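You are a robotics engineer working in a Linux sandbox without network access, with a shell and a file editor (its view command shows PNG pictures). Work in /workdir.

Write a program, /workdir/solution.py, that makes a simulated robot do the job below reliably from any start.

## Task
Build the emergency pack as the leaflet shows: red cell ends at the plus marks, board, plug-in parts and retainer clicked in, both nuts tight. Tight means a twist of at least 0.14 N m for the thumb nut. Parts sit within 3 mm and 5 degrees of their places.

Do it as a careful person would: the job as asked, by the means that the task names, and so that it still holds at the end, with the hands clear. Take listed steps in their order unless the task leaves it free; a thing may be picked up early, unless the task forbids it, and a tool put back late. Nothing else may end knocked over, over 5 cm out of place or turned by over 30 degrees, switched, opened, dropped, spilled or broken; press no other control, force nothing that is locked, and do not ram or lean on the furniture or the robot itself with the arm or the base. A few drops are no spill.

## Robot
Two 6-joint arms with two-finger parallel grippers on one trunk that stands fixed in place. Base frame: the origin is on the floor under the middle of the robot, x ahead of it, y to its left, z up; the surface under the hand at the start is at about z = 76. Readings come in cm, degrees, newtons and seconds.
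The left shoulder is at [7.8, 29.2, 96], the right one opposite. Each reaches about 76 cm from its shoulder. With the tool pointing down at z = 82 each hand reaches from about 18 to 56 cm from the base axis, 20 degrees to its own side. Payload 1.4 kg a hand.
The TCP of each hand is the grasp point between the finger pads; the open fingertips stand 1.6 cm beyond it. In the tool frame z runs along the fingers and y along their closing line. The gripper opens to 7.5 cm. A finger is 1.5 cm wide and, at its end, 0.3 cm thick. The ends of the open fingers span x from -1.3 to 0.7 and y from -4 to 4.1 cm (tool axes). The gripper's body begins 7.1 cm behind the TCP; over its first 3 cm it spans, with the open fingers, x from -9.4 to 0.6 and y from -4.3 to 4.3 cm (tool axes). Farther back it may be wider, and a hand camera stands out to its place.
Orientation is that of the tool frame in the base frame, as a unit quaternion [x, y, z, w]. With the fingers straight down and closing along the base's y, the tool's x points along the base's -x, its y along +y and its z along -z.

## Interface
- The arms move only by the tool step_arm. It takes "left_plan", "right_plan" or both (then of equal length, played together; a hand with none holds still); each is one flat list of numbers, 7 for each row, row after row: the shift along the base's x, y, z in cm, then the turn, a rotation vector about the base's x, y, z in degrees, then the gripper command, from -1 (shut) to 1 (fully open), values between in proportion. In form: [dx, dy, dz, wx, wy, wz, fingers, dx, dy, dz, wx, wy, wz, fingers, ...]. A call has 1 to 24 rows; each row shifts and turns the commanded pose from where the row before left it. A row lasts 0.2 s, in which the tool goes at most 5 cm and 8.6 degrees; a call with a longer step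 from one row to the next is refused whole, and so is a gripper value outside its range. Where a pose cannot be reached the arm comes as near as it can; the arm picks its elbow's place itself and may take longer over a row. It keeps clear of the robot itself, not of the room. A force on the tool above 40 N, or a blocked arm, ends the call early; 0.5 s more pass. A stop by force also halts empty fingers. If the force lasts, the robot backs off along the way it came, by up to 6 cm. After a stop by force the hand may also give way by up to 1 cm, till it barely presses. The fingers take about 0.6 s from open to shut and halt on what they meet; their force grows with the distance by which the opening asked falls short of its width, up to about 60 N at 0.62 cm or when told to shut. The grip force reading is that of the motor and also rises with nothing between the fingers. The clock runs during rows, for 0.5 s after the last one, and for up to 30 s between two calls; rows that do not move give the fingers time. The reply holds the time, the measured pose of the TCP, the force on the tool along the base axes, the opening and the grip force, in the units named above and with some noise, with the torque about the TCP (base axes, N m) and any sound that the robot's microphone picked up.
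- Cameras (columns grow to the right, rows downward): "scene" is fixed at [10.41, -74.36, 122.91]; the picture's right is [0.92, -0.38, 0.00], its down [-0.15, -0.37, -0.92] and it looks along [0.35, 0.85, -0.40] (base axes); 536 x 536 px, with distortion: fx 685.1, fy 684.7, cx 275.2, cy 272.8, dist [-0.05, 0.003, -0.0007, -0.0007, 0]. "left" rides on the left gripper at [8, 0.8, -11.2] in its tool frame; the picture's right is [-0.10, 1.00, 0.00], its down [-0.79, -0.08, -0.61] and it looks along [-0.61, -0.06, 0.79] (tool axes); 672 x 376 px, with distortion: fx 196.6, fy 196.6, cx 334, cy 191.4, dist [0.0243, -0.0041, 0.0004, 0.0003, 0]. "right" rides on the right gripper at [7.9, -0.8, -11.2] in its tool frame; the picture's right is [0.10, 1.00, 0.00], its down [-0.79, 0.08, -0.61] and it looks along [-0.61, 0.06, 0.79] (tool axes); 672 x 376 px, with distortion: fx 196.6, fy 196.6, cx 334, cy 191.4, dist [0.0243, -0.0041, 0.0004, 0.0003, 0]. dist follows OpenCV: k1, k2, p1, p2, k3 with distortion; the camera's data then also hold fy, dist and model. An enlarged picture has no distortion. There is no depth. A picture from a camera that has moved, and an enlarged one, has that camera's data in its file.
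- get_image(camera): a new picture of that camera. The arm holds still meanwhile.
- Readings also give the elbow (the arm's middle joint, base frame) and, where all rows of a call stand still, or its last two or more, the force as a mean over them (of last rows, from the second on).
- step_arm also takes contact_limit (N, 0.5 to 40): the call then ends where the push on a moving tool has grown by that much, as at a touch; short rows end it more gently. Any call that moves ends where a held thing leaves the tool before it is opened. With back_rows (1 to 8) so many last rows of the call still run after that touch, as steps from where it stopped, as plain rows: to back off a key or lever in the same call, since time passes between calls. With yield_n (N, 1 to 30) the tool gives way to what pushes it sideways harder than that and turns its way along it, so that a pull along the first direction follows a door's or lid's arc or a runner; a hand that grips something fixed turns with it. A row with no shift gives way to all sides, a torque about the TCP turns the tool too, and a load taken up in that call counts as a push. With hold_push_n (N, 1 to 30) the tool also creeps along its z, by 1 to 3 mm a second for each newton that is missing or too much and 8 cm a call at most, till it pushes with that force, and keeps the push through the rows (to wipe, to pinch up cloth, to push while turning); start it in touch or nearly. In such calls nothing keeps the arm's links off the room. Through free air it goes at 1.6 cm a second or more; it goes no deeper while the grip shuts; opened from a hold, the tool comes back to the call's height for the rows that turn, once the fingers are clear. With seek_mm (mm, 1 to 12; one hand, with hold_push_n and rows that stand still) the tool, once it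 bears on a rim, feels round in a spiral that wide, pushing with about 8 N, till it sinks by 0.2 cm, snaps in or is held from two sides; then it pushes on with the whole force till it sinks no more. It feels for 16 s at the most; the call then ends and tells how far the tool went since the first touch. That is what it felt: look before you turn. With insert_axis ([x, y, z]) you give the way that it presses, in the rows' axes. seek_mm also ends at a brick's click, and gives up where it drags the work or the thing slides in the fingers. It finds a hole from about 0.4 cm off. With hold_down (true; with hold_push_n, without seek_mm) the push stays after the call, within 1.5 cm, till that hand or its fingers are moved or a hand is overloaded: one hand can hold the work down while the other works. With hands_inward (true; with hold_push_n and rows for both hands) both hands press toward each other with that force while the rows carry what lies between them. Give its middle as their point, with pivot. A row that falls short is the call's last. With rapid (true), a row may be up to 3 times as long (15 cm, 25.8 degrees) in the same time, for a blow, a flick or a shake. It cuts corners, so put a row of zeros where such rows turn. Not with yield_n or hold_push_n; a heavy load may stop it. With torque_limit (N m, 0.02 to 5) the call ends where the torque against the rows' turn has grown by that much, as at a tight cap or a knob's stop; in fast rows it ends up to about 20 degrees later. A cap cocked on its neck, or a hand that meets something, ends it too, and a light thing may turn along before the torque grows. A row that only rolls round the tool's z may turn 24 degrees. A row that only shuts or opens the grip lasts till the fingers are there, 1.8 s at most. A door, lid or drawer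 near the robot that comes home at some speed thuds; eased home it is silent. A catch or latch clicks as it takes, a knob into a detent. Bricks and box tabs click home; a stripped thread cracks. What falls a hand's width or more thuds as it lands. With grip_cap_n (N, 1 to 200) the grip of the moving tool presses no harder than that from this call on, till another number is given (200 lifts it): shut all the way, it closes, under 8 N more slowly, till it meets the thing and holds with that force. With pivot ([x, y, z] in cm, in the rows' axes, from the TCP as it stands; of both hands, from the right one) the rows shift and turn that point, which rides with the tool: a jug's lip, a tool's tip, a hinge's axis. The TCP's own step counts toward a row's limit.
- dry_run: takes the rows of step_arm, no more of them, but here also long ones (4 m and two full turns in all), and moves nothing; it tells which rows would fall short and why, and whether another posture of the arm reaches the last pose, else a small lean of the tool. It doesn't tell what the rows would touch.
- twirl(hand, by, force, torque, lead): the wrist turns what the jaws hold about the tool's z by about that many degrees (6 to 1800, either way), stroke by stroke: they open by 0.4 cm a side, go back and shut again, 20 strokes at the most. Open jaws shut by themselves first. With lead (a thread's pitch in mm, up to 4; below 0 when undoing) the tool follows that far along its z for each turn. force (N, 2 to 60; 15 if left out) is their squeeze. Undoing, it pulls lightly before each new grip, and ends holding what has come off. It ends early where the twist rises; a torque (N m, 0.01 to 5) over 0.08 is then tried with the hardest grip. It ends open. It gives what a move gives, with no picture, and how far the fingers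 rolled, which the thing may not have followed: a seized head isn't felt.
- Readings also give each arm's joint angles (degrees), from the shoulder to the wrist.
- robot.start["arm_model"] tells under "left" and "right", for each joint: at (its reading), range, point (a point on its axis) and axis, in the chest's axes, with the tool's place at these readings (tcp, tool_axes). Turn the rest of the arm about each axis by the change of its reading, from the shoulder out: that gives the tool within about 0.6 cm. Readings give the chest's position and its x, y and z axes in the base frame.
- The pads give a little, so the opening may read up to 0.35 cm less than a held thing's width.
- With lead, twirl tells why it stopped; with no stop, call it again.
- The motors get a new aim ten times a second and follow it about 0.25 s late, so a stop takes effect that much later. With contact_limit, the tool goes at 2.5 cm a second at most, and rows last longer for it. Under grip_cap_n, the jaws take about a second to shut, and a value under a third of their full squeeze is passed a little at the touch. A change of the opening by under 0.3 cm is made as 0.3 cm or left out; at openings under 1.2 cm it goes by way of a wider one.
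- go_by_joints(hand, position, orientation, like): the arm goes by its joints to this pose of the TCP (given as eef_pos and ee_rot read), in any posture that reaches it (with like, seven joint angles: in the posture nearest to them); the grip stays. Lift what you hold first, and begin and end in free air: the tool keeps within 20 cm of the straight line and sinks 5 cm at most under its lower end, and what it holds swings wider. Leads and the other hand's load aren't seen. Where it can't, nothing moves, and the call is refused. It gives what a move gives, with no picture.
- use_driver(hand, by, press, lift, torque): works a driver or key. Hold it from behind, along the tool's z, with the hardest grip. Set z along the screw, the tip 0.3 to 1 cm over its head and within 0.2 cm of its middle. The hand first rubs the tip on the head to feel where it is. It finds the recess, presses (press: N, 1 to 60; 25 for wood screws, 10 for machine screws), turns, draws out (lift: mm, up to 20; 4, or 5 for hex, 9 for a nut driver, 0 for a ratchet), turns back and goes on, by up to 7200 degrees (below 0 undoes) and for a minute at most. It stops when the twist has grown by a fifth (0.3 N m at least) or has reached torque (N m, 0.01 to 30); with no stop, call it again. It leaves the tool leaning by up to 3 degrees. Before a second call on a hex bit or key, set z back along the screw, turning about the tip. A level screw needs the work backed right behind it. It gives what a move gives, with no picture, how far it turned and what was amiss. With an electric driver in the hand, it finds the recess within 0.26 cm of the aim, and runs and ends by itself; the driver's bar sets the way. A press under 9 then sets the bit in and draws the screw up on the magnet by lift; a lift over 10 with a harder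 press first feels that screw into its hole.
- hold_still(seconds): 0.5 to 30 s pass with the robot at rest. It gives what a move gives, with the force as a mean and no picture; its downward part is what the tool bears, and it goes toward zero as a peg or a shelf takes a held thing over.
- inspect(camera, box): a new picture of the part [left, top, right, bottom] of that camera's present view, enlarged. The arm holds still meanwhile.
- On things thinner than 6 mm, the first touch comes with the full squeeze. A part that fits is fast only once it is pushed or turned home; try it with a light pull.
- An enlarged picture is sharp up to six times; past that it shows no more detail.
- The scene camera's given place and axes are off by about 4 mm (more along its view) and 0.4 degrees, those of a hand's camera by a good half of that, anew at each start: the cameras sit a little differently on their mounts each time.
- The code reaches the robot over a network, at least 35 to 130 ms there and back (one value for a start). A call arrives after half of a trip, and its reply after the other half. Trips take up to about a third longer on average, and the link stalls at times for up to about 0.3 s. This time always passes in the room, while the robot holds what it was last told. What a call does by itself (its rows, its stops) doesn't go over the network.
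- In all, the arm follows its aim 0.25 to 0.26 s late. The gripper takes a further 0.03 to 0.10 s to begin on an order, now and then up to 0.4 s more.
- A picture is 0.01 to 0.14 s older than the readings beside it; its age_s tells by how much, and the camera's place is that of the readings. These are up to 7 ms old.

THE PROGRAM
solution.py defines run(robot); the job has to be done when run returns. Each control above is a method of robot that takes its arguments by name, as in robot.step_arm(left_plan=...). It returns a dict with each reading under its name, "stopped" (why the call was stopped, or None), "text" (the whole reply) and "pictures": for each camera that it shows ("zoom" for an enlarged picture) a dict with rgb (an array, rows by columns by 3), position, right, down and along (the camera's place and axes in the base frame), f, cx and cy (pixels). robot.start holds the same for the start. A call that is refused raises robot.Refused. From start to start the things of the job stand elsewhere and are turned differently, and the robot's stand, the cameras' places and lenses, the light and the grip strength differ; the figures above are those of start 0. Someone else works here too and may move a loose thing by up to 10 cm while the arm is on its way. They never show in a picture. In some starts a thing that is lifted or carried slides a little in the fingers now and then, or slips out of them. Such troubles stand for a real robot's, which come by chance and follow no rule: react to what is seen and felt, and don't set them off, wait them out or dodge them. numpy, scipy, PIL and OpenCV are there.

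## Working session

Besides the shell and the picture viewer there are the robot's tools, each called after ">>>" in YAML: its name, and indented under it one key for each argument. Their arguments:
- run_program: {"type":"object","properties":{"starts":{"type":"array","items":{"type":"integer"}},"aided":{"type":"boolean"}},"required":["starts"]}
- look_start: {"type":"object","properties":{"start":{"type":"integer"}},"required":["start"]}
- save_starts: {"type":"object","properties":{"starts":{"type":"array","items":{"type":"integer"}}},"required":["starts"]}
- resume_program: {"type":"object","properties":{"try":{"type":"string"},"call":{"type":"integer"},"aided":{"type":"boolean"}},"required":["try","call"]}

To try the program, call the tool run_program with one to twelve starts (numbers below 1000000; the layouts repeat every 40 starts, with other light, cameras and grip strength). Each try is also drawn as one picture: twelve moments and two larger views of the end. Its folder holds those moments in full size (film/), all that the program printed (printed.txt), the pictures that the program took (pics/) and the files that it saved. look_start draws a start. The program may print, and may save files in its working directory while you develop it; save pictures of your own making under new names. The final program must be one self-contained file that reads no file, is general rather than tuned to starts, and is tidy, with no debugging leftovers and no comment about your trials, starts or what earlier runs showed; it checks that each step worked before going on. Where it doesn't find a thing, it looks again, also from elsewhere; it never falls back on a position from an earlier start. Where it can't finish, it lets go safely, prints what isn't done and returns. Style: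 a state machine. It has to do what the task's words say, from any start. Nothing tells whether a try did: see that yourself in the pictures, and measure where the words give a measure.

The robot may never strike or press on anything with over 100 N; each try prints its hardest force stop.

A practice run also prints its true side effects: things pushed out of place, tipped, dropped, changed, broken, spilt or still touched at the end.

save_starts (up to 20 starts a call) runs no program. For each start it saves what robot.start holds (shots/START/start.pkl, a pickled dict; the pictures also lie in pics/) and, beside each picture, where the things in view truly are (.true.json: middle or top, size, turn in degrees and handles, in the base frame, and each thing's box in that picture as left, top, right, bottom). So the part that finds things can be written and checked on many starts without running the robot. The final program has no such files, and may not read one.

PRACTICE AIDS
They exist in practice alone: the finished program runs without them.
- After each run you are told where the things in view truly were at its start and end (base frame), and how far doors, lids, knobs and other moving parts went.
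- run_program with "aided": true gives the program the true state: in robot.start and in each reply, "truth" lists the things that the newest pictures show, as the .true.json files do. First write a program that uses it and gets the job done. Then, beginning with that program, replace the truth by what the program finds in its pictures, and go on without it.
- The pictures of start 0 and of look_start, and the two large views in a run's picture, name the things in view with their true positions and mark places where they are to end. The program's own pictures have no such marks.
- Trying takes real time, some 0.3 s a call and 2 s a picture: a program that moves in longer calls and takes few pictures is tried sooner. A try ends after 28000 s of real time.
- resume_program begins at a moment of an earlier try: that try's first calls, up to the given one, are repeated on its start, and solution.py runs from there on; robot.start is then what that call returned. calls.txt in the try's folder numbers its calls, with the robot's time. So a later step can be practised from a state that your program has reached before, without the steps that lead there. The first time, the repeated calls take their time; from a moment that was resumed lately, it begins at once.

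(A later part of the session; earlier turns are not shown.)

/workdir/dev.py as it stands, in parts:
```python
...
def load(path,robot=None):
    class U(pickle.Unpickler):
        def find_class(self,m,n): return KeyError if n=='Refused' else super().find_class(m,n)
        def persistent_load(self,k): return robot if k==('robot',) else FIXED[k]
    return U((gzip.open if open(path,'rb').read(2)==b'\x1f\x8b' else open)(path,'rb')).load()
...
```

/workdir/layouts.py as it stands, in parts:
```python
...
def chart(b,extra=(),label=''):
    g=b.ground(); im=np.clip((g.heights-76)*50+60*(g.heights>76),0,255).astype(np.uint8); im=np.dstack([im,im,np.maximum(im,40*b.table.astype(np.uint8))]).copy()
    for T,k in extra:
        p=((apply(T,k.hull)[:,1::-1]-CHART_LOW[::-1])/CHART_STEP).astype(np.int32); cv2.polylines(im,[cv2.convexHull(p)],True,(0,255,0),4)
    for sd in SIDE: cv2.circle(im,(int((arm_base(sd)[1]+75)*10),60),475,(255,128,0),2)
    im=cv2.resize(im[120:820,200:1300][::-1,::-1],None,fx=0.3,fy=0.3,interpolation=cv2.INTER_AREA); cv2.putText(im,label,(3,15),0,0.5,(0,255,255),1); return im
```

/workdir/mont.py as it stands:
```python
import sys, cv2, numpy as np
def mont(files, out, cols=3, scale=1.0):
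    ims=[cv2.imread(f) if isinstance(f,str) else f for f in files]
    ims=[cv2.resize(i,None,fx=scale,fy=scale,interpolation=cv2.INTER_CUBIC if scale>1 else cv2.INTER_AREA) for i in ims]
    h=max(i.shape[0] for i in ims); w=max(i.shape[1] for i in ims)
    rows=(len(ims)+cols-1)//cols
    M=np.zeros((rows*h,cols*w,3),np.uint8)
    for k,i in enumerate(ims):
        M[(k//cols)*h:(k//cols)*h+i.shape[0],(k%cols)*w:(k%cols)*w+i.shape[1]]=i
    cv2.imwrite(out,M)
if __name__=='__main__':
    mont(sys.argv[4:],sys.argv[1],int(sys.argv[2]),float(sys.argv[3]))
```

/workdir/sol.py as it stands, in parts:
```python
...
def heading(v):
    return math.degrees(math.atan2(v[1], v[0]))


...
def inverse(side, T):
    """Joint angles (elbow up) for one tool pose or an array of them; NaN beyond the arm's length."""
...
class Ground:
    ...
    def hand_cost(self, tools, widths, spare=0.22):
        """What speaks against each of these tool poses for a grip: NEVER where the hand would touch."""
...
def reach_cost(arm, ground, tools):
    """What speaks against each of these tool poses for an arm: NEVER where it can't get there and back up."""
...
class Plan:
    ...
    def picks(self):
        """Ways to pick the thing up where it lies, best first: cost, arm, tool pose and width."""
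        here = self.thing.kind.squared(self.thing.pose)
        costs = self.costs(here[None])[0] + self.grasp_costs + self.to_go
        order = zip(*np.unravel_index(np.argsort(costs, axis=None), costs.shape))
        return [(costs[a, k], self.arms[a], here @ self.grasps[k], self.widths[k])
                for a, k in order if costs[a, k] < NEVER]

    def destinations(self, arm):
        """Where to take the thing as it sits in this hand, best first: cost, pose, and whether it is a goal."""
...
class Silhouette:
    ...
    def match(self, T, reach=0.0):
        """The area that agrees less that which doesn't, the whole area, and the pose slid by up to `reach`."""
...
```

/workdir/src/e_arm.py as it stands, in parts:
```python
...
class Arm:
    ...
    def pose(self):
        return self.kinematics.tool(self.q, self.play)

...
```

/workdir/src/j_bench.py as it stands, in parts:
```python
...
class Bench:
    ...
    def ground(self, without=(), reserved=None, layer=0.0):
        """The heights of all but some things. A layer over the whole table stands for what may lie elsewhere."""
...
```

```bash
cd /workdir && for s in 1 2 3 4 5; do echo "=== $s"; grep -B9 -A9 'TROUBLE.*left the tool' runs/030_start$s/log.txt | grep -v 'view\|held err\|^\[.*CHOOSE\|descend' | cut -c1-200 | grep 'pick\|hover\|#\|found\|examine\|held_\|^--\|->' ; done | head -120
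```

```text
=== 1
  pick left selector [28.12 46.35 76.6 ] width 1.40 lean/y (40, -180) q [-55.  57.  88.  69.  68.  28.]
    42 held_selector s0.90 n97 sw0.018 moved [-0.05 -0.   -0.02] [0.4 1.3 0.4]
   -> True opening 1.27
  hover left [28.01 46.39 78.26] lean/y (51, -179) q [-16.  15. 151.  -4. 139.  67.]
   #387 step_arm {} F [2.0, 0.0, 0.5] M -0.02 o 0.0 z 88.36 | stopped in row 17 (left hand): the held thing left the tool; the commanded pose is now the measured one | stopped in row 17 (left hand): t
   #388 hold_still {} F [0.3, -0.5, 0.1] M -0.05 o 2.82 z 96.22 |  | heard: thud, thud
  examine [27.83 46.49 77.  ] ['selector']
--
  pick left fuse [49.52 48.94 76.5 ] width 2.70 lean/y (0, 50) q [-18.  63.  56.  62.  90. -58.]
    51 held_fuse s0.77 n273 sw-0.006 moved [-0.05  0.01 -0.  ] [0.2 0.4 0.1]
   -> True opening 2.6
  hover left [45.99 21.58 77.72] lean/y (0, 0) q [ 18.  44.  91.  44.  90. -72.]
   #594 step_arm {} F [1.9, -0.2, 0.0] M 0.0 o 0.0 z 83.39 | stopped in row 7 (left hand): the held thing left the tool; the commanded pose is now the measured one | stopped in row 7 (left hand): the 
  examine [45.22 41.32 77.  ] ['fuse']
  examine [51.12 42.12 77.3 ] ['fuse']
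=== 2
  pick left selector [67.5  10.99 76.6 ] width 2.00 lean/y (40, 49) q [ 14.  75.  36.  32.  73. -21.]
    92 held_selector s0.72 n142 sw-0.019 moved [0.03 0.04 0.02] [-0.1 -0.  -1. ]
   -> True opening 1.87
  hover left [40.04 45.18 77.92] lean/y (40, 179) q [-13.  31. 117.  21. 128.  72.]
   #791 step_arm {} F [0.2, 0.0, 1.0] M 0.02 o 0.0 z 80.55 | stopped in row 22 (left hand): the held thing left the tool; the commanded pose is now the measured one | stopped in row 22 (left hand): th
  examine [39.85 45.42 77.  ] ['selector']
  found selector [39.86 44.18 76.7 ] up [-0.  1.  0.] yaw x/y -73 138 err [-1.04 -0.12  0.  ] (true yaw -74.0 tilt 90)
=== 3
   -> True opening 2.06
  hover right [37.9  -6.74 81.75] lean/y (4, -115) q [  44.   31.  104.   44.   94. -111.]
   #1161 step_arm {} F [0.5, -0.1, 0.3] M -0.04 o 0.0 z 94.82 | stopped in row 3 (right hand): the held thing left the tool; the commanded pose is now the measured one | heard: thud stopped in row 3 (
  examine [ 31.72 -42.18  77.  ] ['nut 1']
  examine [ 29.38 -43.88  77.3 ] ['nut 1']
  found nut 1 [ 29.38 -43.84  76.65] up [-0.  0.  1.] yaw x/y 0 90 err [-1.02 -0.14  0.05] (true yaw -2.0 tilt 0)
=== 4
  pick left selector [60.39 12.97 76.6 ] width 1.40 lean/y (25, 41) q [ 15.  67.  47.  45.  76. -31.]
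    38 held_selector s0.75 n97 sw0.001 moved [0.13 0.04 0.03] [0.5 0.8 0.5]
   -> True opening 1.3
  hover left [41.29 39.95 77.76] lean/y (26, 91) q [-17.  25. 126.   4.  83. -15.]
   #337 step_arm {} F [-0.2, -1.2, 1.7] M -0.01 o 0.0 z 80.78 | stopped in row 13 (left hand): the held thing left the tool; the commanded pose is now the measured one | stopped in row 13 (left hand):
  examine [41.32 40.25 77.  ] ['selector']
  found selector [40.92 40.03 77.  ] up [ 0.  0. -1.] yaw x/y 3 -87 err [-1.28  0.33  0.  ] (true yaw -178.0 tilt 180)
--
  pick right cell 3 [ 45.98 -32.03  76.72] width 1.43 lean/y (0, 180) q [  4.  40.  97.  42.  90. -86.]
    128 held_cell 3 s0.82 n103 sw-0.003 moved [ 0.1  -0.02  0.05] [-0.1  1.5 -0. ]
   -> True opening 1.33
  hover right [41.65 -4.19 78.63] lean/y (2, 90) q [33. 54. 70. 55. 91. 33.]
   #997 step_arm {} F [-0.3, 0.0, -2.0] M 0.0 o 0.0 z 80.96 | stopped in row 1 (right hand): the held thing left the tool; the commanded pose is now the measured one | stopped in row 1 (right hand): t
  examine [ 46.03 -31.87  77.  ] ['cell 3']
  found cell 3 [ 45.89 -31.74  76.72] up [ 0.01 -0.    1.  ] yaw x/y -1 89 err [-0.91  0.36  0.02] (true yaw -1.0 tilt 7)
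--
    190 held_nut 2 s0.70 n118 sw-0.010 moved [-0.04 -0.01  0.  ] [-0.6 -0.9  0. ]
   -> True opening 2.05
  hover right [27.97 -1.99 77.84] lean/y (1, 180) q [ 56.  40.  99.  41.  91. -34.]
    191 held_nut 2 s0.68 n117 sw-0.011 moved [-0.01 -0.01 -0.01] [-0.1 -0.5  0. ]
   #1483 step_arm {} F [0.3, 0.9, 3.9] M 0.01 o 0.0 z 78.98 | stopped in row 1 (right hand): the held thing left the tool; the commanded pose is now the measured one | stopped in row 1 (right hand): t
  examine [27.84 -2.32 77.  ] ['nut 2']
  found nut 2 [28.34 -2.26 76.65] up [0. 0. 1.] yaw x/y 0 90 err [-1.06  0.24  0.05] (true yaw -81.0 tilt 0)
=== 5
  pick left cell 1 [ 30.01 -10.03  76.72] width 1.43 lean/y (0, 30) q [59. 67. 46. 67. 90. -1.]
    151 held_cell 1 s0.81 n103 sw-0.010 moved [0.12 0.02 0.02] [ 0.1 -0.2 -0.8]
   -> True opening 1.27
  hover left [45.65 13.98 78.68] lean/y (0, 69) q [22. 55. 69. 57. 90.  1.]
   #1280 step_arm {} F [2.7, -2.4, -0.6] M 0.03 o 0.0 z 85.12 | stopped in row 4 (left hand): the held thing left the tool; the commanded pose is now the measured one | stopped in row 4 (left hand): t
  examine [34.55 -6.4  77.  ] ['cell 1']
  examine [ 27.38 -10.62  77.3 ] ['cell 1']
  found cell 1 [ 27.81 -11.62  76.72] up [0.13 0.   0.99] yaw x/y -145 -55 err [-0.59  0.08  0.02] (true yaw 35.0 tilt 131)
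```

View /workdir/runs/030_start1/film.png

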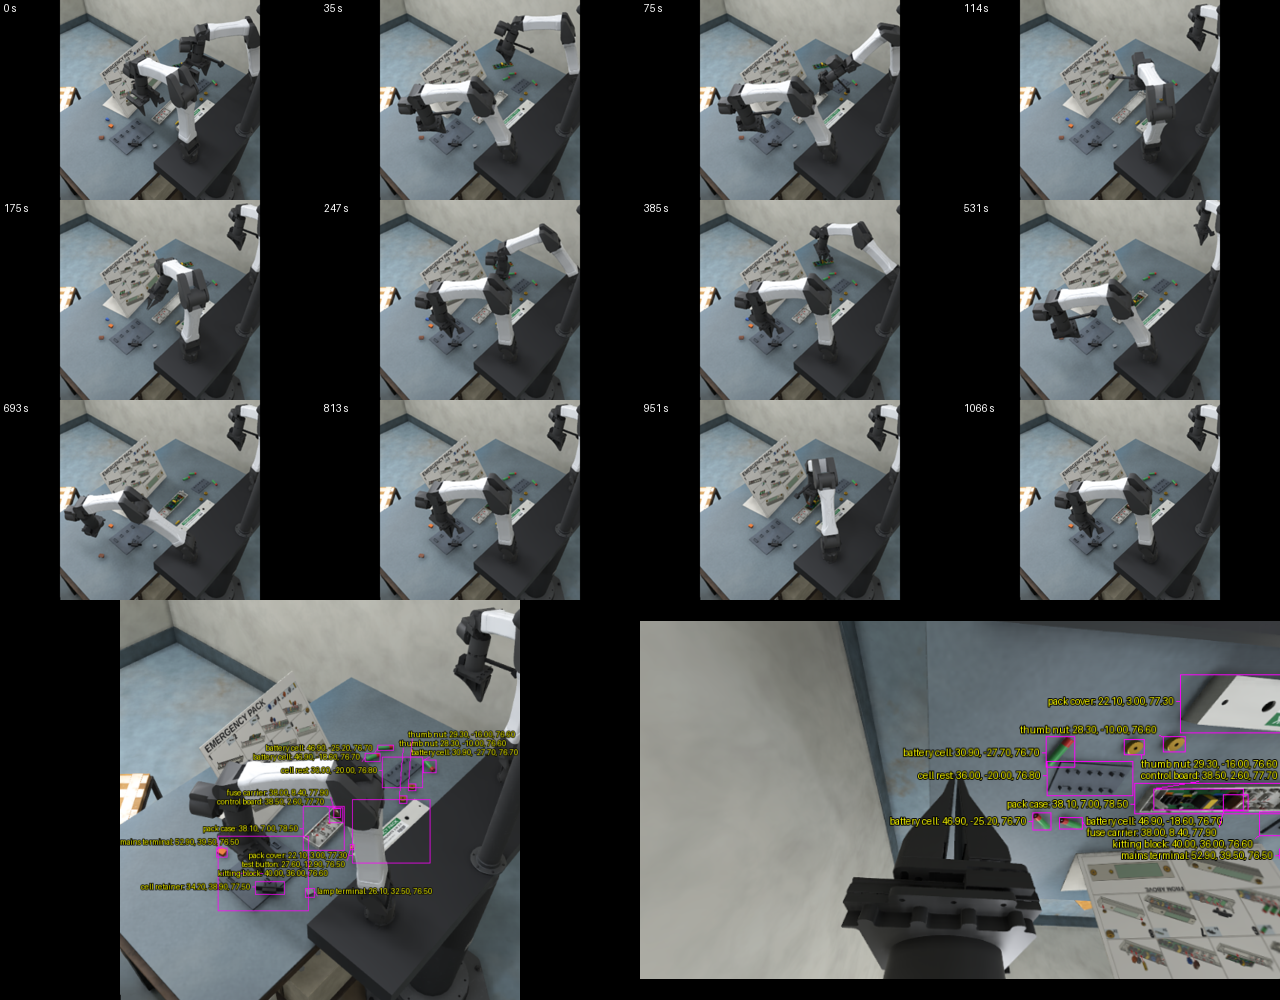

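```bash
cd /workdir && grep -n -A28 '^\[1435\]' runs/030_start5/log.txt | cut -c1-190 | head -44; grep 'found cell' runs/030_start5/log.txt | cut -c1-170 | head -8; echo; grep -A26 'CHOOSE cover' runs/030_start9/log.txt | cut -c1-190 | head -40
```

```text
538:[1435] t=1603 cpu=213 CHOOSE cell 2
539-  TROUBLE there is no way to go on with the cell 3
540:[1435] t=1603 cpu=213 CHOOSE cell 2
541:[1435] t=1603 cpu=213 LOCATE cell 2
542:[1435] t=1603 cpu=213 LOCATE cell 2
543-   dry: row 4 (row 4: joint 4 at its end (1 is at the shoulder); short by 2.9 cm and 6.0 degrees; no clear posture reaches the last pose from here; it does wi
544-   dry: row 4, 5, 6, 7 (row 4: joint 4 at its end (1 is at the shoulder); short by 1.0 cm and 2.0 degrees; no clear posture reaches the last pose from here; i
545-   dry: row 8 (row 8: joint 4 at its end (1 is at the shoulder); short by 1.2 cm and 6.0 degrees; no clear posture reaches the last pose from here; it does wi
546-  examine [ 46.88 -21.88  76.6 ] ['cell 3']
547-    view 174 cell 0.92 s0.88 a0.88 d0 | cell 0.64 s0.60 a0.84 d3 | cell 0.63 s0.64 a0.40 d178 | cell 0.38 s0.44 a-0.07 d176
548-    view 175 cell 0.88 s0.84 a0.51 d0
549-[1500] t=1648 cpu=217 LOCATE cell 2
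550-  examine [ 46.38 -21.62  77.3 ] ['cell 3']
551-    view 176 cell 0.87 s0.84 a0.77 d0 | cell 0.83 s0.80 a0.78 d3 | cell 0.70 s0.75 a-0.06 d180 | cell 0.62 s0.64 a0.35 d180
552-    view 177 cell 0.87 s0.84 a0.81 d0 | cell 0.86 s0.87 a0.80 d1 | cell 0.69 s0.73 a-0.03 d180
553-  examine [42.88  1.88 76.6 ] ['cell 3']
554-    view 178 cell 0.56 s0.60 a0.15 d0 | cell 0.55 s0.65 a-0.44 d88 | cell 0.49 s0.63 a-0.85 d170 | cell 0.28 s0.41 a-0.85 d2
555-    view 179 cell 0.51 s0.59 a-0.68 d0 | cell 0.41 s0.31 a-0.01 d88 | cell 0.40 s0.46 a-1.00 d92
556-    view 180 cell 0.44 s0.36 a-0.22 d0 | cell 0.39 s0.48 a-0.69 d93 | cell 0.39 s0.45 a-0.83 d88
557-  examine [39.62  2.38 76.6 ] ['cell 3']
558-    view 181 cell 0.47 s0.53 a-0.13 d0 | cell 0.45 s0.57 a-0.78 d94 | cell 0.39 s0.47 a-0.32 d174 | cell 0.34 s0.37 a0.22 d94
559-    view 182 cell 0.46 s0.54 a-0.48 d0 | cell 0.39 s0.47 a-0.91 d95 | cell 0.37 s0.43 a0.22 d93 | cell 0.30 s0.36 a-0.91 d172
560-  examine [37.62 -2.12 76.6 ] ['cell 3']
561-    view 183 cell 0.32 s0.43 a-0.63 d0 | cell 0.27 s0.33 a-0.12 d93 | cell 0.25 s0.38 a-0.79 d81 | cell 0.22 s0.27 a-0.06 d91
562-  examine [35.62  6.88 77.3 ] ['cell 3']
563-    view 184 cell 0.10 s0.25 a-0.99 d0 | cell -0.04 s0.00 a0.09 d94 | cell -0.05 s0.00 a0.03 d86 | cell -0.05 s0.00 a0.00 d70
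564-  examine [41.12 -3.38 77.3 ] ['cell 3']
565-    view 185 cell 0.85 s0.98 a-0.74 d0 | cell 0.54 s0.63 a-0.45 d90 | cell 0.29 s0.34 a-0.01 d6 | cell 0.18 s0.31 a-0.86 d164
566-    view 186 cell 0.59 s0.48 a-0.99 d0
567-    view 187 cell 0.47 s0.35 a-0.65 d0
568-  examine [40.12  5.62 77.3 ] ['cell 3']
569-    view 188 cell 0.42 s0.53 a-0.62 d0 | cell 0.37 s0.51 a-0.90 d169 | cell 0.24 s0.27 a0.11 d86 | cell 0.22 s0.25 a0.21 d91
570-[1633] t=1784 cpu=233 LOCATE cell 2
  found cell 1 [ 37.13 -33.57  76.72] up [0.06 0.   1.  ] yaw x/y 81 171 err [-0.57  0.13  0.02] (true yaw 81.0 tilt 0)
  found cell 2 [ 47.22 -17.73  77.44] up [ 0.01 -0.    1.  ] yaw x/y -92 -2 err [-0.48  0.17 -0.06] (true yaw -92.0 tilt 3)
  found cell 1 [ 27.81 -11.62  76.72] up [0.13 0.   0.99] yaw x/y -145 -55 err [-0.59  0.08  0.02] (true yaw 35.0 tilt 131)

[319] t=420 cpu=84 CHOOSE cover
[319] t=420 cpu=89 PICK case
  pick left case [52.4   4.8  78.47] width 5.80 lean/y (15, -6) q [ 28.  70.  39.  65.  76. -67.]
    34 case s0.69 n747 sw-0.000 moved [-0.02 -0.02 -0.02] [-0.2  0.  -0. ]
   descend 1.20:1 0.77:2 0.18:2 -0.01:1
    35 held_case s0.67 n467 sw0.005 moved [ 0.   -0.01 -0.06] [-0.1  0.3 -0.1]
      held err [-0.09  0.2   0.02] (true yaw -97.0 tilt 0)
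   -> True opening 5.75
[338] t=448 cpu=90 CARRY case
  TROUBLE there is no way to take the case on
[338] t=448 cpu=90 RECOVER case
[341] t=452 cpu=90 CHOOSE case
  TROUBLE there is no way to go on with the board
[341] t=452 cpu=95 CHOOSE case
[341] t=452 cpu=95 LOCATE case
  examine [ 65.78 -12.61  77.05] ['board']
    view 36 boar 0.79 s0.79 a-0.29 d0 | boar 0.79 s0.79 a-0.29 d0 | boar 0.42 s0.42 a-0.42 d180 | boar 0.41 s0.41 a-0.42 d180
    view 37 boar 0.84 s0.88 a0.18 d0 | boar 0.84 s0.88 a0.18 d0
  found board [ 65.75 -12.65  77.05] up [-0.  0.  1.] yaw x/y -96 -6 err [-0.25  0.25  0.05] (true yaw -96.0 tilt 0)
[353] t=479 cpu=98 LOCATE case
[353] t=479 cpu=99 CHOOSE case
  TROUBLE there is no way to go on with the board
[353] t=479 cpu=102 CHOOSE case
[353] t=479 cpu=102 LOCATE case
  examine [ 65.75 -12.65  77.05] ['board']
    view 38 boar 0.85 s0.85 a0.38 d0 | boar 0.85 s0.85 a0.38 d0 | boar 0.46 s0.46 a-0.08 d179 | boar 0.46 s0.46 a-0.08 d179
    view 39 boar 0.83 s0.81 a-0.17 d0 | boar 0.83 s0.81 a-0.17 d0
```

```bash
cd /workdir && cat > tmp/t5.py <<'EOF'
from layouts import *
job,*_=load('runs/030_start9/st/0338_CARRY.pkl'); p=job.plan; arm=job.arm; b=job.bench
print('goals',[(g[:3,3],heading(g[:,0])) for g in p.goals],'places',len(p.places),'dest',len(p.destinations(arm)))
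held=job.thing.in_hand; tools=pose(0.12*Z)@p.goals@inv(held)
print(tools[:,:3,3],'reach',reach_cost(arm,p.ground,tools),'hand',p.ground.hand_cost(tools,np.array([arm.opening])),inverse(arm.side,tools),arm.kinematics.errors[:6])
pk=p.picks()[:5]
for c,a,t,w in pk: print(c,a.side,t[:3,3],w)
cv2.imwrite('tmp/m.jpg',cv2.resize(chart(b,[(p.goals[0],job.thing.kind)]),None,fx=2,fy=2))
print(b.table_corners, job.plan.ground.room.max())
EOF
./py tmp/t5.py; grep -B30 '^\[319\]' runs/030_start9/log.txt | grep '^\[\|pick\|hover' | cut -c1-150
```

```text
goals [(array([37.5,  6. , 76. ]), -90.00000000000001)] places 54 dest 0
[[37.5   6.21 77.77]] reach [0.] hand [1000001.5] [[ 36.95  36.97 102.8   31.04  77.81 -52.13]] [-0.7  -0.11  0.07  1.05 -0.88 -1.06]
0.573347828337921 left [52.82  8.77 77.78] 5.8
0.6092060522286098 left [52.83  8.87 77.77] 5.8
0.7401732865999953 left [52.41  5.09 78.16] 5.8
0.8039915157919597 left [53.25 12.65 77.76] 5.8
0.886384313116984 left [52.42  5.22 78.13] 5.8
[[ 31.41 -47.94   0.  ]
 [ 90.    66.     0.  ]] 17.300001
[286] t=378 cpu=79 LOCATE 
[286] t=378 cpu=80 CHOOSE 
[286] t=378 cpu=82 PICK cover
  pick right cover [39.44  5.68 77.3 ] width 5.80 lean/y (5, -174) q [ 49.  64.  51.  61.  86. -46.]
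[306] t=405 cpu=83 CARRY cover
  hover right [ 47.93 -42.02  78.17] lean/y (5, 90) q [-15.  52.  75.  49.  88. -15.]
[309] t=411 cpu=83 SET_DOWN cover
[319] t=420 cpu=84 CHOOSE cover
[319] t=420 cpu=89 PICK case
```

View /workdir/tmp/m.jpg

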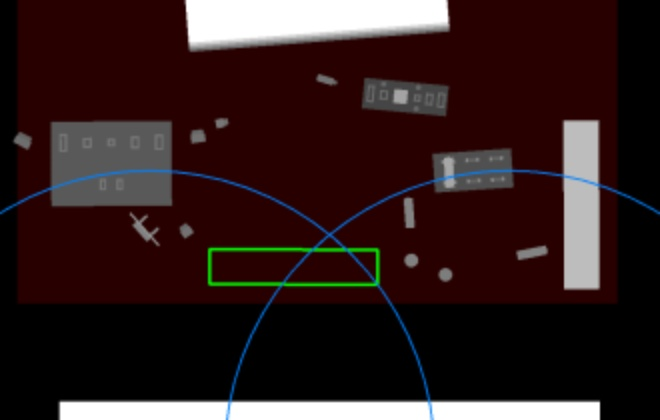

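```bash
cd /workdir && cat > st.py <<'EOF'
"""Statistics of a batch: st.py 030"""
import sys,glob,re,collections
for d in sorted(glob.glob(f'runs/{sys.argv[1]}_start*'),key=lambda d:int(d.split('start')[1])):
    L=open(d+'/log.txt').read().split('\n'); picks=collections.Counter(); ins=collections.Counter(); notes=[]; state=''
    for i,l in enumerate(L):
        m=re.match(r'\[(\d+)\] t=\d+ cpu=\d+ (\w+) ?(.*)',l)
        if m:
            state=m[2]
            if state=='PICK': picks[m[3].replace(' ','')[:3]+m[3][-1:]*m[3][-1:].isdigit()]+=1
            if state=='INSERT': ins[m[3]]+=1
            if state=='PRESS': notes.append('press '+m[3])
        m=re.match(r'\s+(\d+) held_(\S+( \d)?) s(\S+) n\d+ sw\S+ moved \[(.*?)\] \[(.*?)\]',l)
        if m:
            v=[float(x) for x in m[5].split()]; w=[float(x) for x in m[6].split()]
            if max(map(abs,v))>(0.3 if state=='PICK' else 0.12) or max(map(abs,w))>(6 if state=='PICK' else 4) and m[2]!='button' or float(m[4])<0.58: notes.append(f'{m[1]} {state} {m[2]} s{m[4]} {v} {w}')
    print(d[5:],'picks',' '.join(f'{k}{v}' if not k[-1].isdigit() else f'{k}:{v}' for k,v in picks.items()),'| re-inserts',{k:v for k,v in ins.items() if v>1})
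    if len(sys.argv)<3:
        for n in notes[:12]: print('     ',n)
EOF
python3 st.py 030; grep -h 'stroke' runs/030_start[347]/log.txt | grep -B1 True | cut -c1-170
```

```text
030_start1 picks boa1 sel2 fus3 | re-inserts {}
030_start2 picks cov1 cas1 boa2 sel3 fus1 | re-inserts {}
030_start3 picks boa1 sel4 fus3 mai3 lam4 but2 cel1:1 cel2:1 cel3:2 ret2 cov1 nut1:2 nut2:2 | re-inserts {}
      72 PICK mains s0.00 [0.0, 0.0, 0.0] [0.0, 0.0, 0.0]
      73 SET_DOWN mains s0.93 [-0.2, 0.02, 0.21] [0.0, -1.1, 0.1]
      86 PICK lamp s0.76 [0.05, -0.0, -0.04] [0.1, 6.1, 0.2]
030_start4 picks boa1 sel4 fus2 mai3 lam3 but3 cel1:1 cel2:1 cel3:3 ret4 cov1 nut1:1 nut2:2 | re-inserts {}
030_start5 picks cas1 boa2 sel3 fus3 mai3 lam3 but2 cel1:3 cel2:2 | re-inserts {}
      99 SET_DOWN fuse s0.93 [0.11, -0.0, -0.15] [-0.0, 0.6, -0.0]
      127 SET_DOWN lamp s0.91 [-0.19, 0.01, 0.16] [0.1, -4.5, 0.1]
030_start7 picks cov3 cas1 boa2 sel2 fus2 mai2 lam2 but4 cel1:1 cel2:2 cel3:1 ret2 nut1:2 nut2:1 | re-inserts {}
      51 SET_DOWN selector s0.88 [0.11, -0.0, -0.13] [0.0, 0.3, -0.2]
030_start9 picks cov1 cas1 | re-inserts {}
030_start16 picks boa1 sel3 fus1 | re-inserts {}
  stroke [0.11 0.23 0.19 0.24 0.2 ] base 0.05 False true z 80.6 yaw 75.0
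  stroke [0.32 0.31] base 0.05 True true z 80.6 yaw 33.0
--
  stroke [0.04 0.11 0.16] base 0.04 False true z 80.6 yaw -17.0
  stroke [0.21 0.33 0.3 ] base 0.04 True true z 80.6 yaw -82.0
--
  stroke [0.12 0.17 0.15 0.19 0.29] base 0.05 False true z 80.6 yaw -164.0
  stroke [0.23 0.24 0.34] base 0.05 True true z 80.6 yaw 132.0
--
  stroke [0.06 0.22 0.25 0.16 0.29] base 0.06 False true z 80.6 yaw -132.0
  stroke [0.3  0.2  0.28] base 0.06 True true z 80.6 yaw 163.0
--
  stroke [0.09 0.2  0.23 0.2  0.19] base 0.05 False true z 80.6 yaw 10.0
  stroke [0.35 0.38] base 0.05 True true z 80.6 yaw -33.0
--
  stroke [0.14 0.09 0.14 0.22 0.19] base 0.05 False true z 80.6 yaw -31.0
  stroke [0.29 0.31] base 0.05 True true z 80.6 yaw -61.0
```

```bash
cd /workdir && grep -B6 'TROUBLE the fingers meet\|TROUBLE the mains does' runs/030_start3/log.txt | cut -c1-190; grep -B3 -A8 'TROUBLE the retainer is not' runs/030_start4/log.txt | cut -c1-190;  grep -B3 -A12 'TROUBLE the button is not' runs/030_start7/log.txt | cut -c1-190; grep -h 'push.*\*' runs/030_*/log.txt | awk '{print $(NF-1),$NF}' | tr '\n' ';'; grep -h 'entered' runs/030_*/log.txt | awk '{printf $2" "}'
```

```text
   descend 0.98:1 0.71:0 0.65:6 0.69:3
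[337] t=384 cpu=82 CHOOSE selector
[337] t=384 cpu=84 PICK selector
  pick left selector [28.07 43.99 76.6 ] width 1.40 lean/y (40, 0) q [  4.  29. 147.   7. 130. -85.]
    40 selector s0.83 n150 sw-0.001 moved [-0.08 -0.04 -0.01] [-0.3  0.2  0.4]
   descend 0.92:1 0.32:1 0.31:15 0.40:2
  TROUBLE the fingers meet something beside the selector
--
  pick left mains [45.99 17.98 76.55] width 2.30 lean/y (50, 90) q [ 23.  28. 140. -35. 107.  15.]
    71 mains s0.77 n96 sw-0.005 moved [-0.19  0.07 -0.12] [ 0.1 -0.4 -0.4]
   descend 0.92:1 0.44:2 0.03:1
    72 held_mains s0.00 n0 sw0.000 moved [0. 0. 0.] [0. 0. 0.]
      wide [0. 0. 0. 0. 0. 0.]
      held err [-1.    0.02 -0.17] (true yaw 142.0 tilt 90)
  TROUBLE the mains does not show in the hand
[1047] t=1150 cpu=166 PICK retainer
  pick left retainer [39.91 12.69 77.5 ] width 3.20 lean/y (25, 105) q [ 32.  27. 118.  17. 108.  43.]
    139 retainer s0.44 n562 sw0.002 moved [-0.04  0.07  0.02] [-0.2  0.2  0.7]
  TROUBLE the retainer is not where it was
[1054] t=1162 cpu=167 RECOVER retainer
[1057] t=1166 cpu=167 CHOOSE retainer
[1057] t=1166 cpu=167 LOCATE retainer
  examine [39.91 12.69 77.5 ] ['retainer']
    view 140 reta 0.58 s0.57 a0.62 d0 | reta 0.37 s0.36 a0.57 d6 | reta 0.36 s0.35 a0.63 d178 | reta 0.33 s0.31 a0.61 d177
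    view 141 reta 0.61 s0.63 a0.65 d0
    view 142 reta 0.66 s0.72 a0.84 d0
    view 143 reta 0.69 s0.77 a0.63 d0
[735] t=895 cpu=137 PICK button
  pick left button [65.59 40.03 76.68] width 1.10 lean/y (33, 87) q [-11.  67.  49.  32.  83. -11.]
    93 button s0.05 n155 sw0.001 moved [-0.37  0.39 -0.2 ] [ 3.  -2.6 -1.1]
  TROUBLE the button is not where it was
[739] t=904 cpu=137 RECOVER button
[742] t=908 cpu=137 CHOOSE button
[742] t=908 cpu=138 LOCATE button
  examine [65.59 40.03 76.68] ['button']
    view 94 butt 0.08 s0.23 a-1.00 d0 | butt 0.07 s0.22 a-1.00 d174 | butt 0.02 s0.17 a-1.00 d95 | butt 0.01 s0.16 a-1.00 d88
  examine [72.38 40.12 77.3 ] ['button']
    view 95 butt 0.95 s0.91 a0.92 d0 | butt 0.95 s0.91 a0.92 d0 | butt 0.75 s0.72 a0.83 d180 | butt 0.75 s0.72 a0.83 d180
    view 96 butt 0.93 s0.86 a0.92 d0 | butt 0.93 s0.86 a0.92 d0 | butt 0.73 s0.67 a0.85 d180 | butt 0.73 s0.67 a0.85 d180
  found button [72.69 40.4  76.55] up [-0.99 -0.16  0.  ] yaw x/y -92 88 err [ 0.09 -0.2  -0.05] (true yaw 88.0 tilt 90)
[766] t=939 cpu=143 LOCATE button
[766] t=939 cpu=143 CHOOSE button
[766] t=939 cpu=145 PICK button
-0.22:15 -0.33:15*;0.03:16 -0.10:19*;-0.16:14 -0.28:17*;0.05:12 -0.10:14*;-0.22:12 -0.34:15*;-0.01:11 -0.09:10*;-0.23:12 -0.33:11*;-0.06:12 -0.16:13*;0.00:13 -0.12:14*;-0.23:16 -0.30:17*;-0.06:12 -0.15:12*;0.08:4 -0.02:5*;-0.14:13 -0.27:15*;-0.16:14 -0.29:17*;0.13:15 -0.35:12*;-0.09:16 -0.22:20*;-0.11:16 -0.24:21*;-0.04:12 -0.15:14*;0.11:4 0.02:1*;-0.25:13 -0.34:14*;-0.30:15 -0.43:16*;-0.11:13 -0.25:14*;-0.20:18 -0.30:18*;-0.22:16 -0.34:17*;-0.09:12 -0.20:12*;0.11:6 0.01:6*;-0.30:14 -0.40:15*;-0.05:11 -0.18:9*;-0.20:19 -0.32:21*;-0.02:16 -0.13:18*;-0.00:10 -0.08:10*;0.12:6 0.03:5*;-0.16:13 -0.29:15*;-0.10 0.18 -0.10 0.13 -0.10 0.01 -0.13 -0.02 0.08 -0.03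 -0.04 0.03 0.21 0.15 0.17 -0.07 0.05 0.35 0.47 -0.08 -0.17 0.14 0.02 -0.01 0.02 0.19 0.14 0.20 -0.14 -0.03 0.42 0.49 -0.14 0.02 0.04 -0.08 -0.07 0.05 0.16 0.15 -0.16 -0.01 -0.02 0.03 0.04 0.07 0.12 0.04 0.20 -0.08 0.11 0.42 0.32 
```

```bash
cd /workdir && python3 - <<'EOF'
import glob,re,collections,numpy as np
S=collections.defaultdict(list)
for f in glob.glob('runs/030_*/log.txt'):
    for m in re.finditer(r'\n +\d+ ((?:held_|seat_)?[a-z]+)(?: \d)? s(\S+) n',open(f).read()): S[m[1]].append(float(m[2]))
for k in sorted(S): print(k,len(S[k]),np.sort(S[k])[:4],end=' | ')
EOF
python3 mont.py tmp/m.jpg 2 0.9 runs/030_start4/dbg/139*.jpg runs/030_start4/dbg/140*.jpg runs/030_start3/dbg/071*.jpg runs/030_start3/dbg/072*.jpg
```

```text
board 79 [0.74 0.75 0.76 0.78] | button 11 [0.05 0.78 0.84 0.86] | case 188 [0.59 0.61 0.63 0.64] | cell 18 [0.82 0.83 0.83 0.83] | cover 7 [0.98 0.98 0.99 0.99] | fuse 15 [0.76 0.8  0.85 0.86] | held_board 27 [0.71 0.76 0.77 0.77] | held_button 24 [0.59 0.74 0.78 0.79] | held_case 7 [0.64 0.67 0.67 0.74] | held_cell 45 [0.72 0.73 0.74 0.75] | held_cover 14 [0.91 0.94 0.96 0.96] | held_fuse 30 [0.69 0.72 0.77 0.77] | held_lamp 28 [0.58 0.64 0.71 0.73] | held_mains 26 [0.   0.69 0.73 0.76] | held_nut 25 [0.64 0.65 0.66 0.66] | held_retainer 17 [0.7  0.74 0.76 0.77] | held_selector 43 [0.66 0.67 0.71 0.72] | lamp 12 [0.68 0.72 0.75 0.75] | mains 11 [0.77 0.8  0.85 0.85] | nut 10 [0.68 0.68 0.69 0.69] | retainer 8 [0.44 0.68 0.71 0.71] | seat_board 7 [0.76 0.79 0.8  0.81] | seat_button 4 [0.84 0.91 0.92 0.92] | seat_cell 11 [0.78 0.8  0.82 0.82] | seat_cover 3 [0.98 0.99 0.99] | seat_fuse 5 [0.73 0.87 0.94 0.96] | seat_lamp 4 [0.82 0.84 0.87 0.93] | seat_mains 4 [0.92 0.92 0.93 0.95] | seat_nut 6 [0.75 0.76 0.76 0.79] | seat_retainer 3 [0.73 0.75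 0.77] | seat_selector 6 [0.83 0.9  0.93 0.93] | selector 21 [0.76 0.79 0.79 0.79] | 
```

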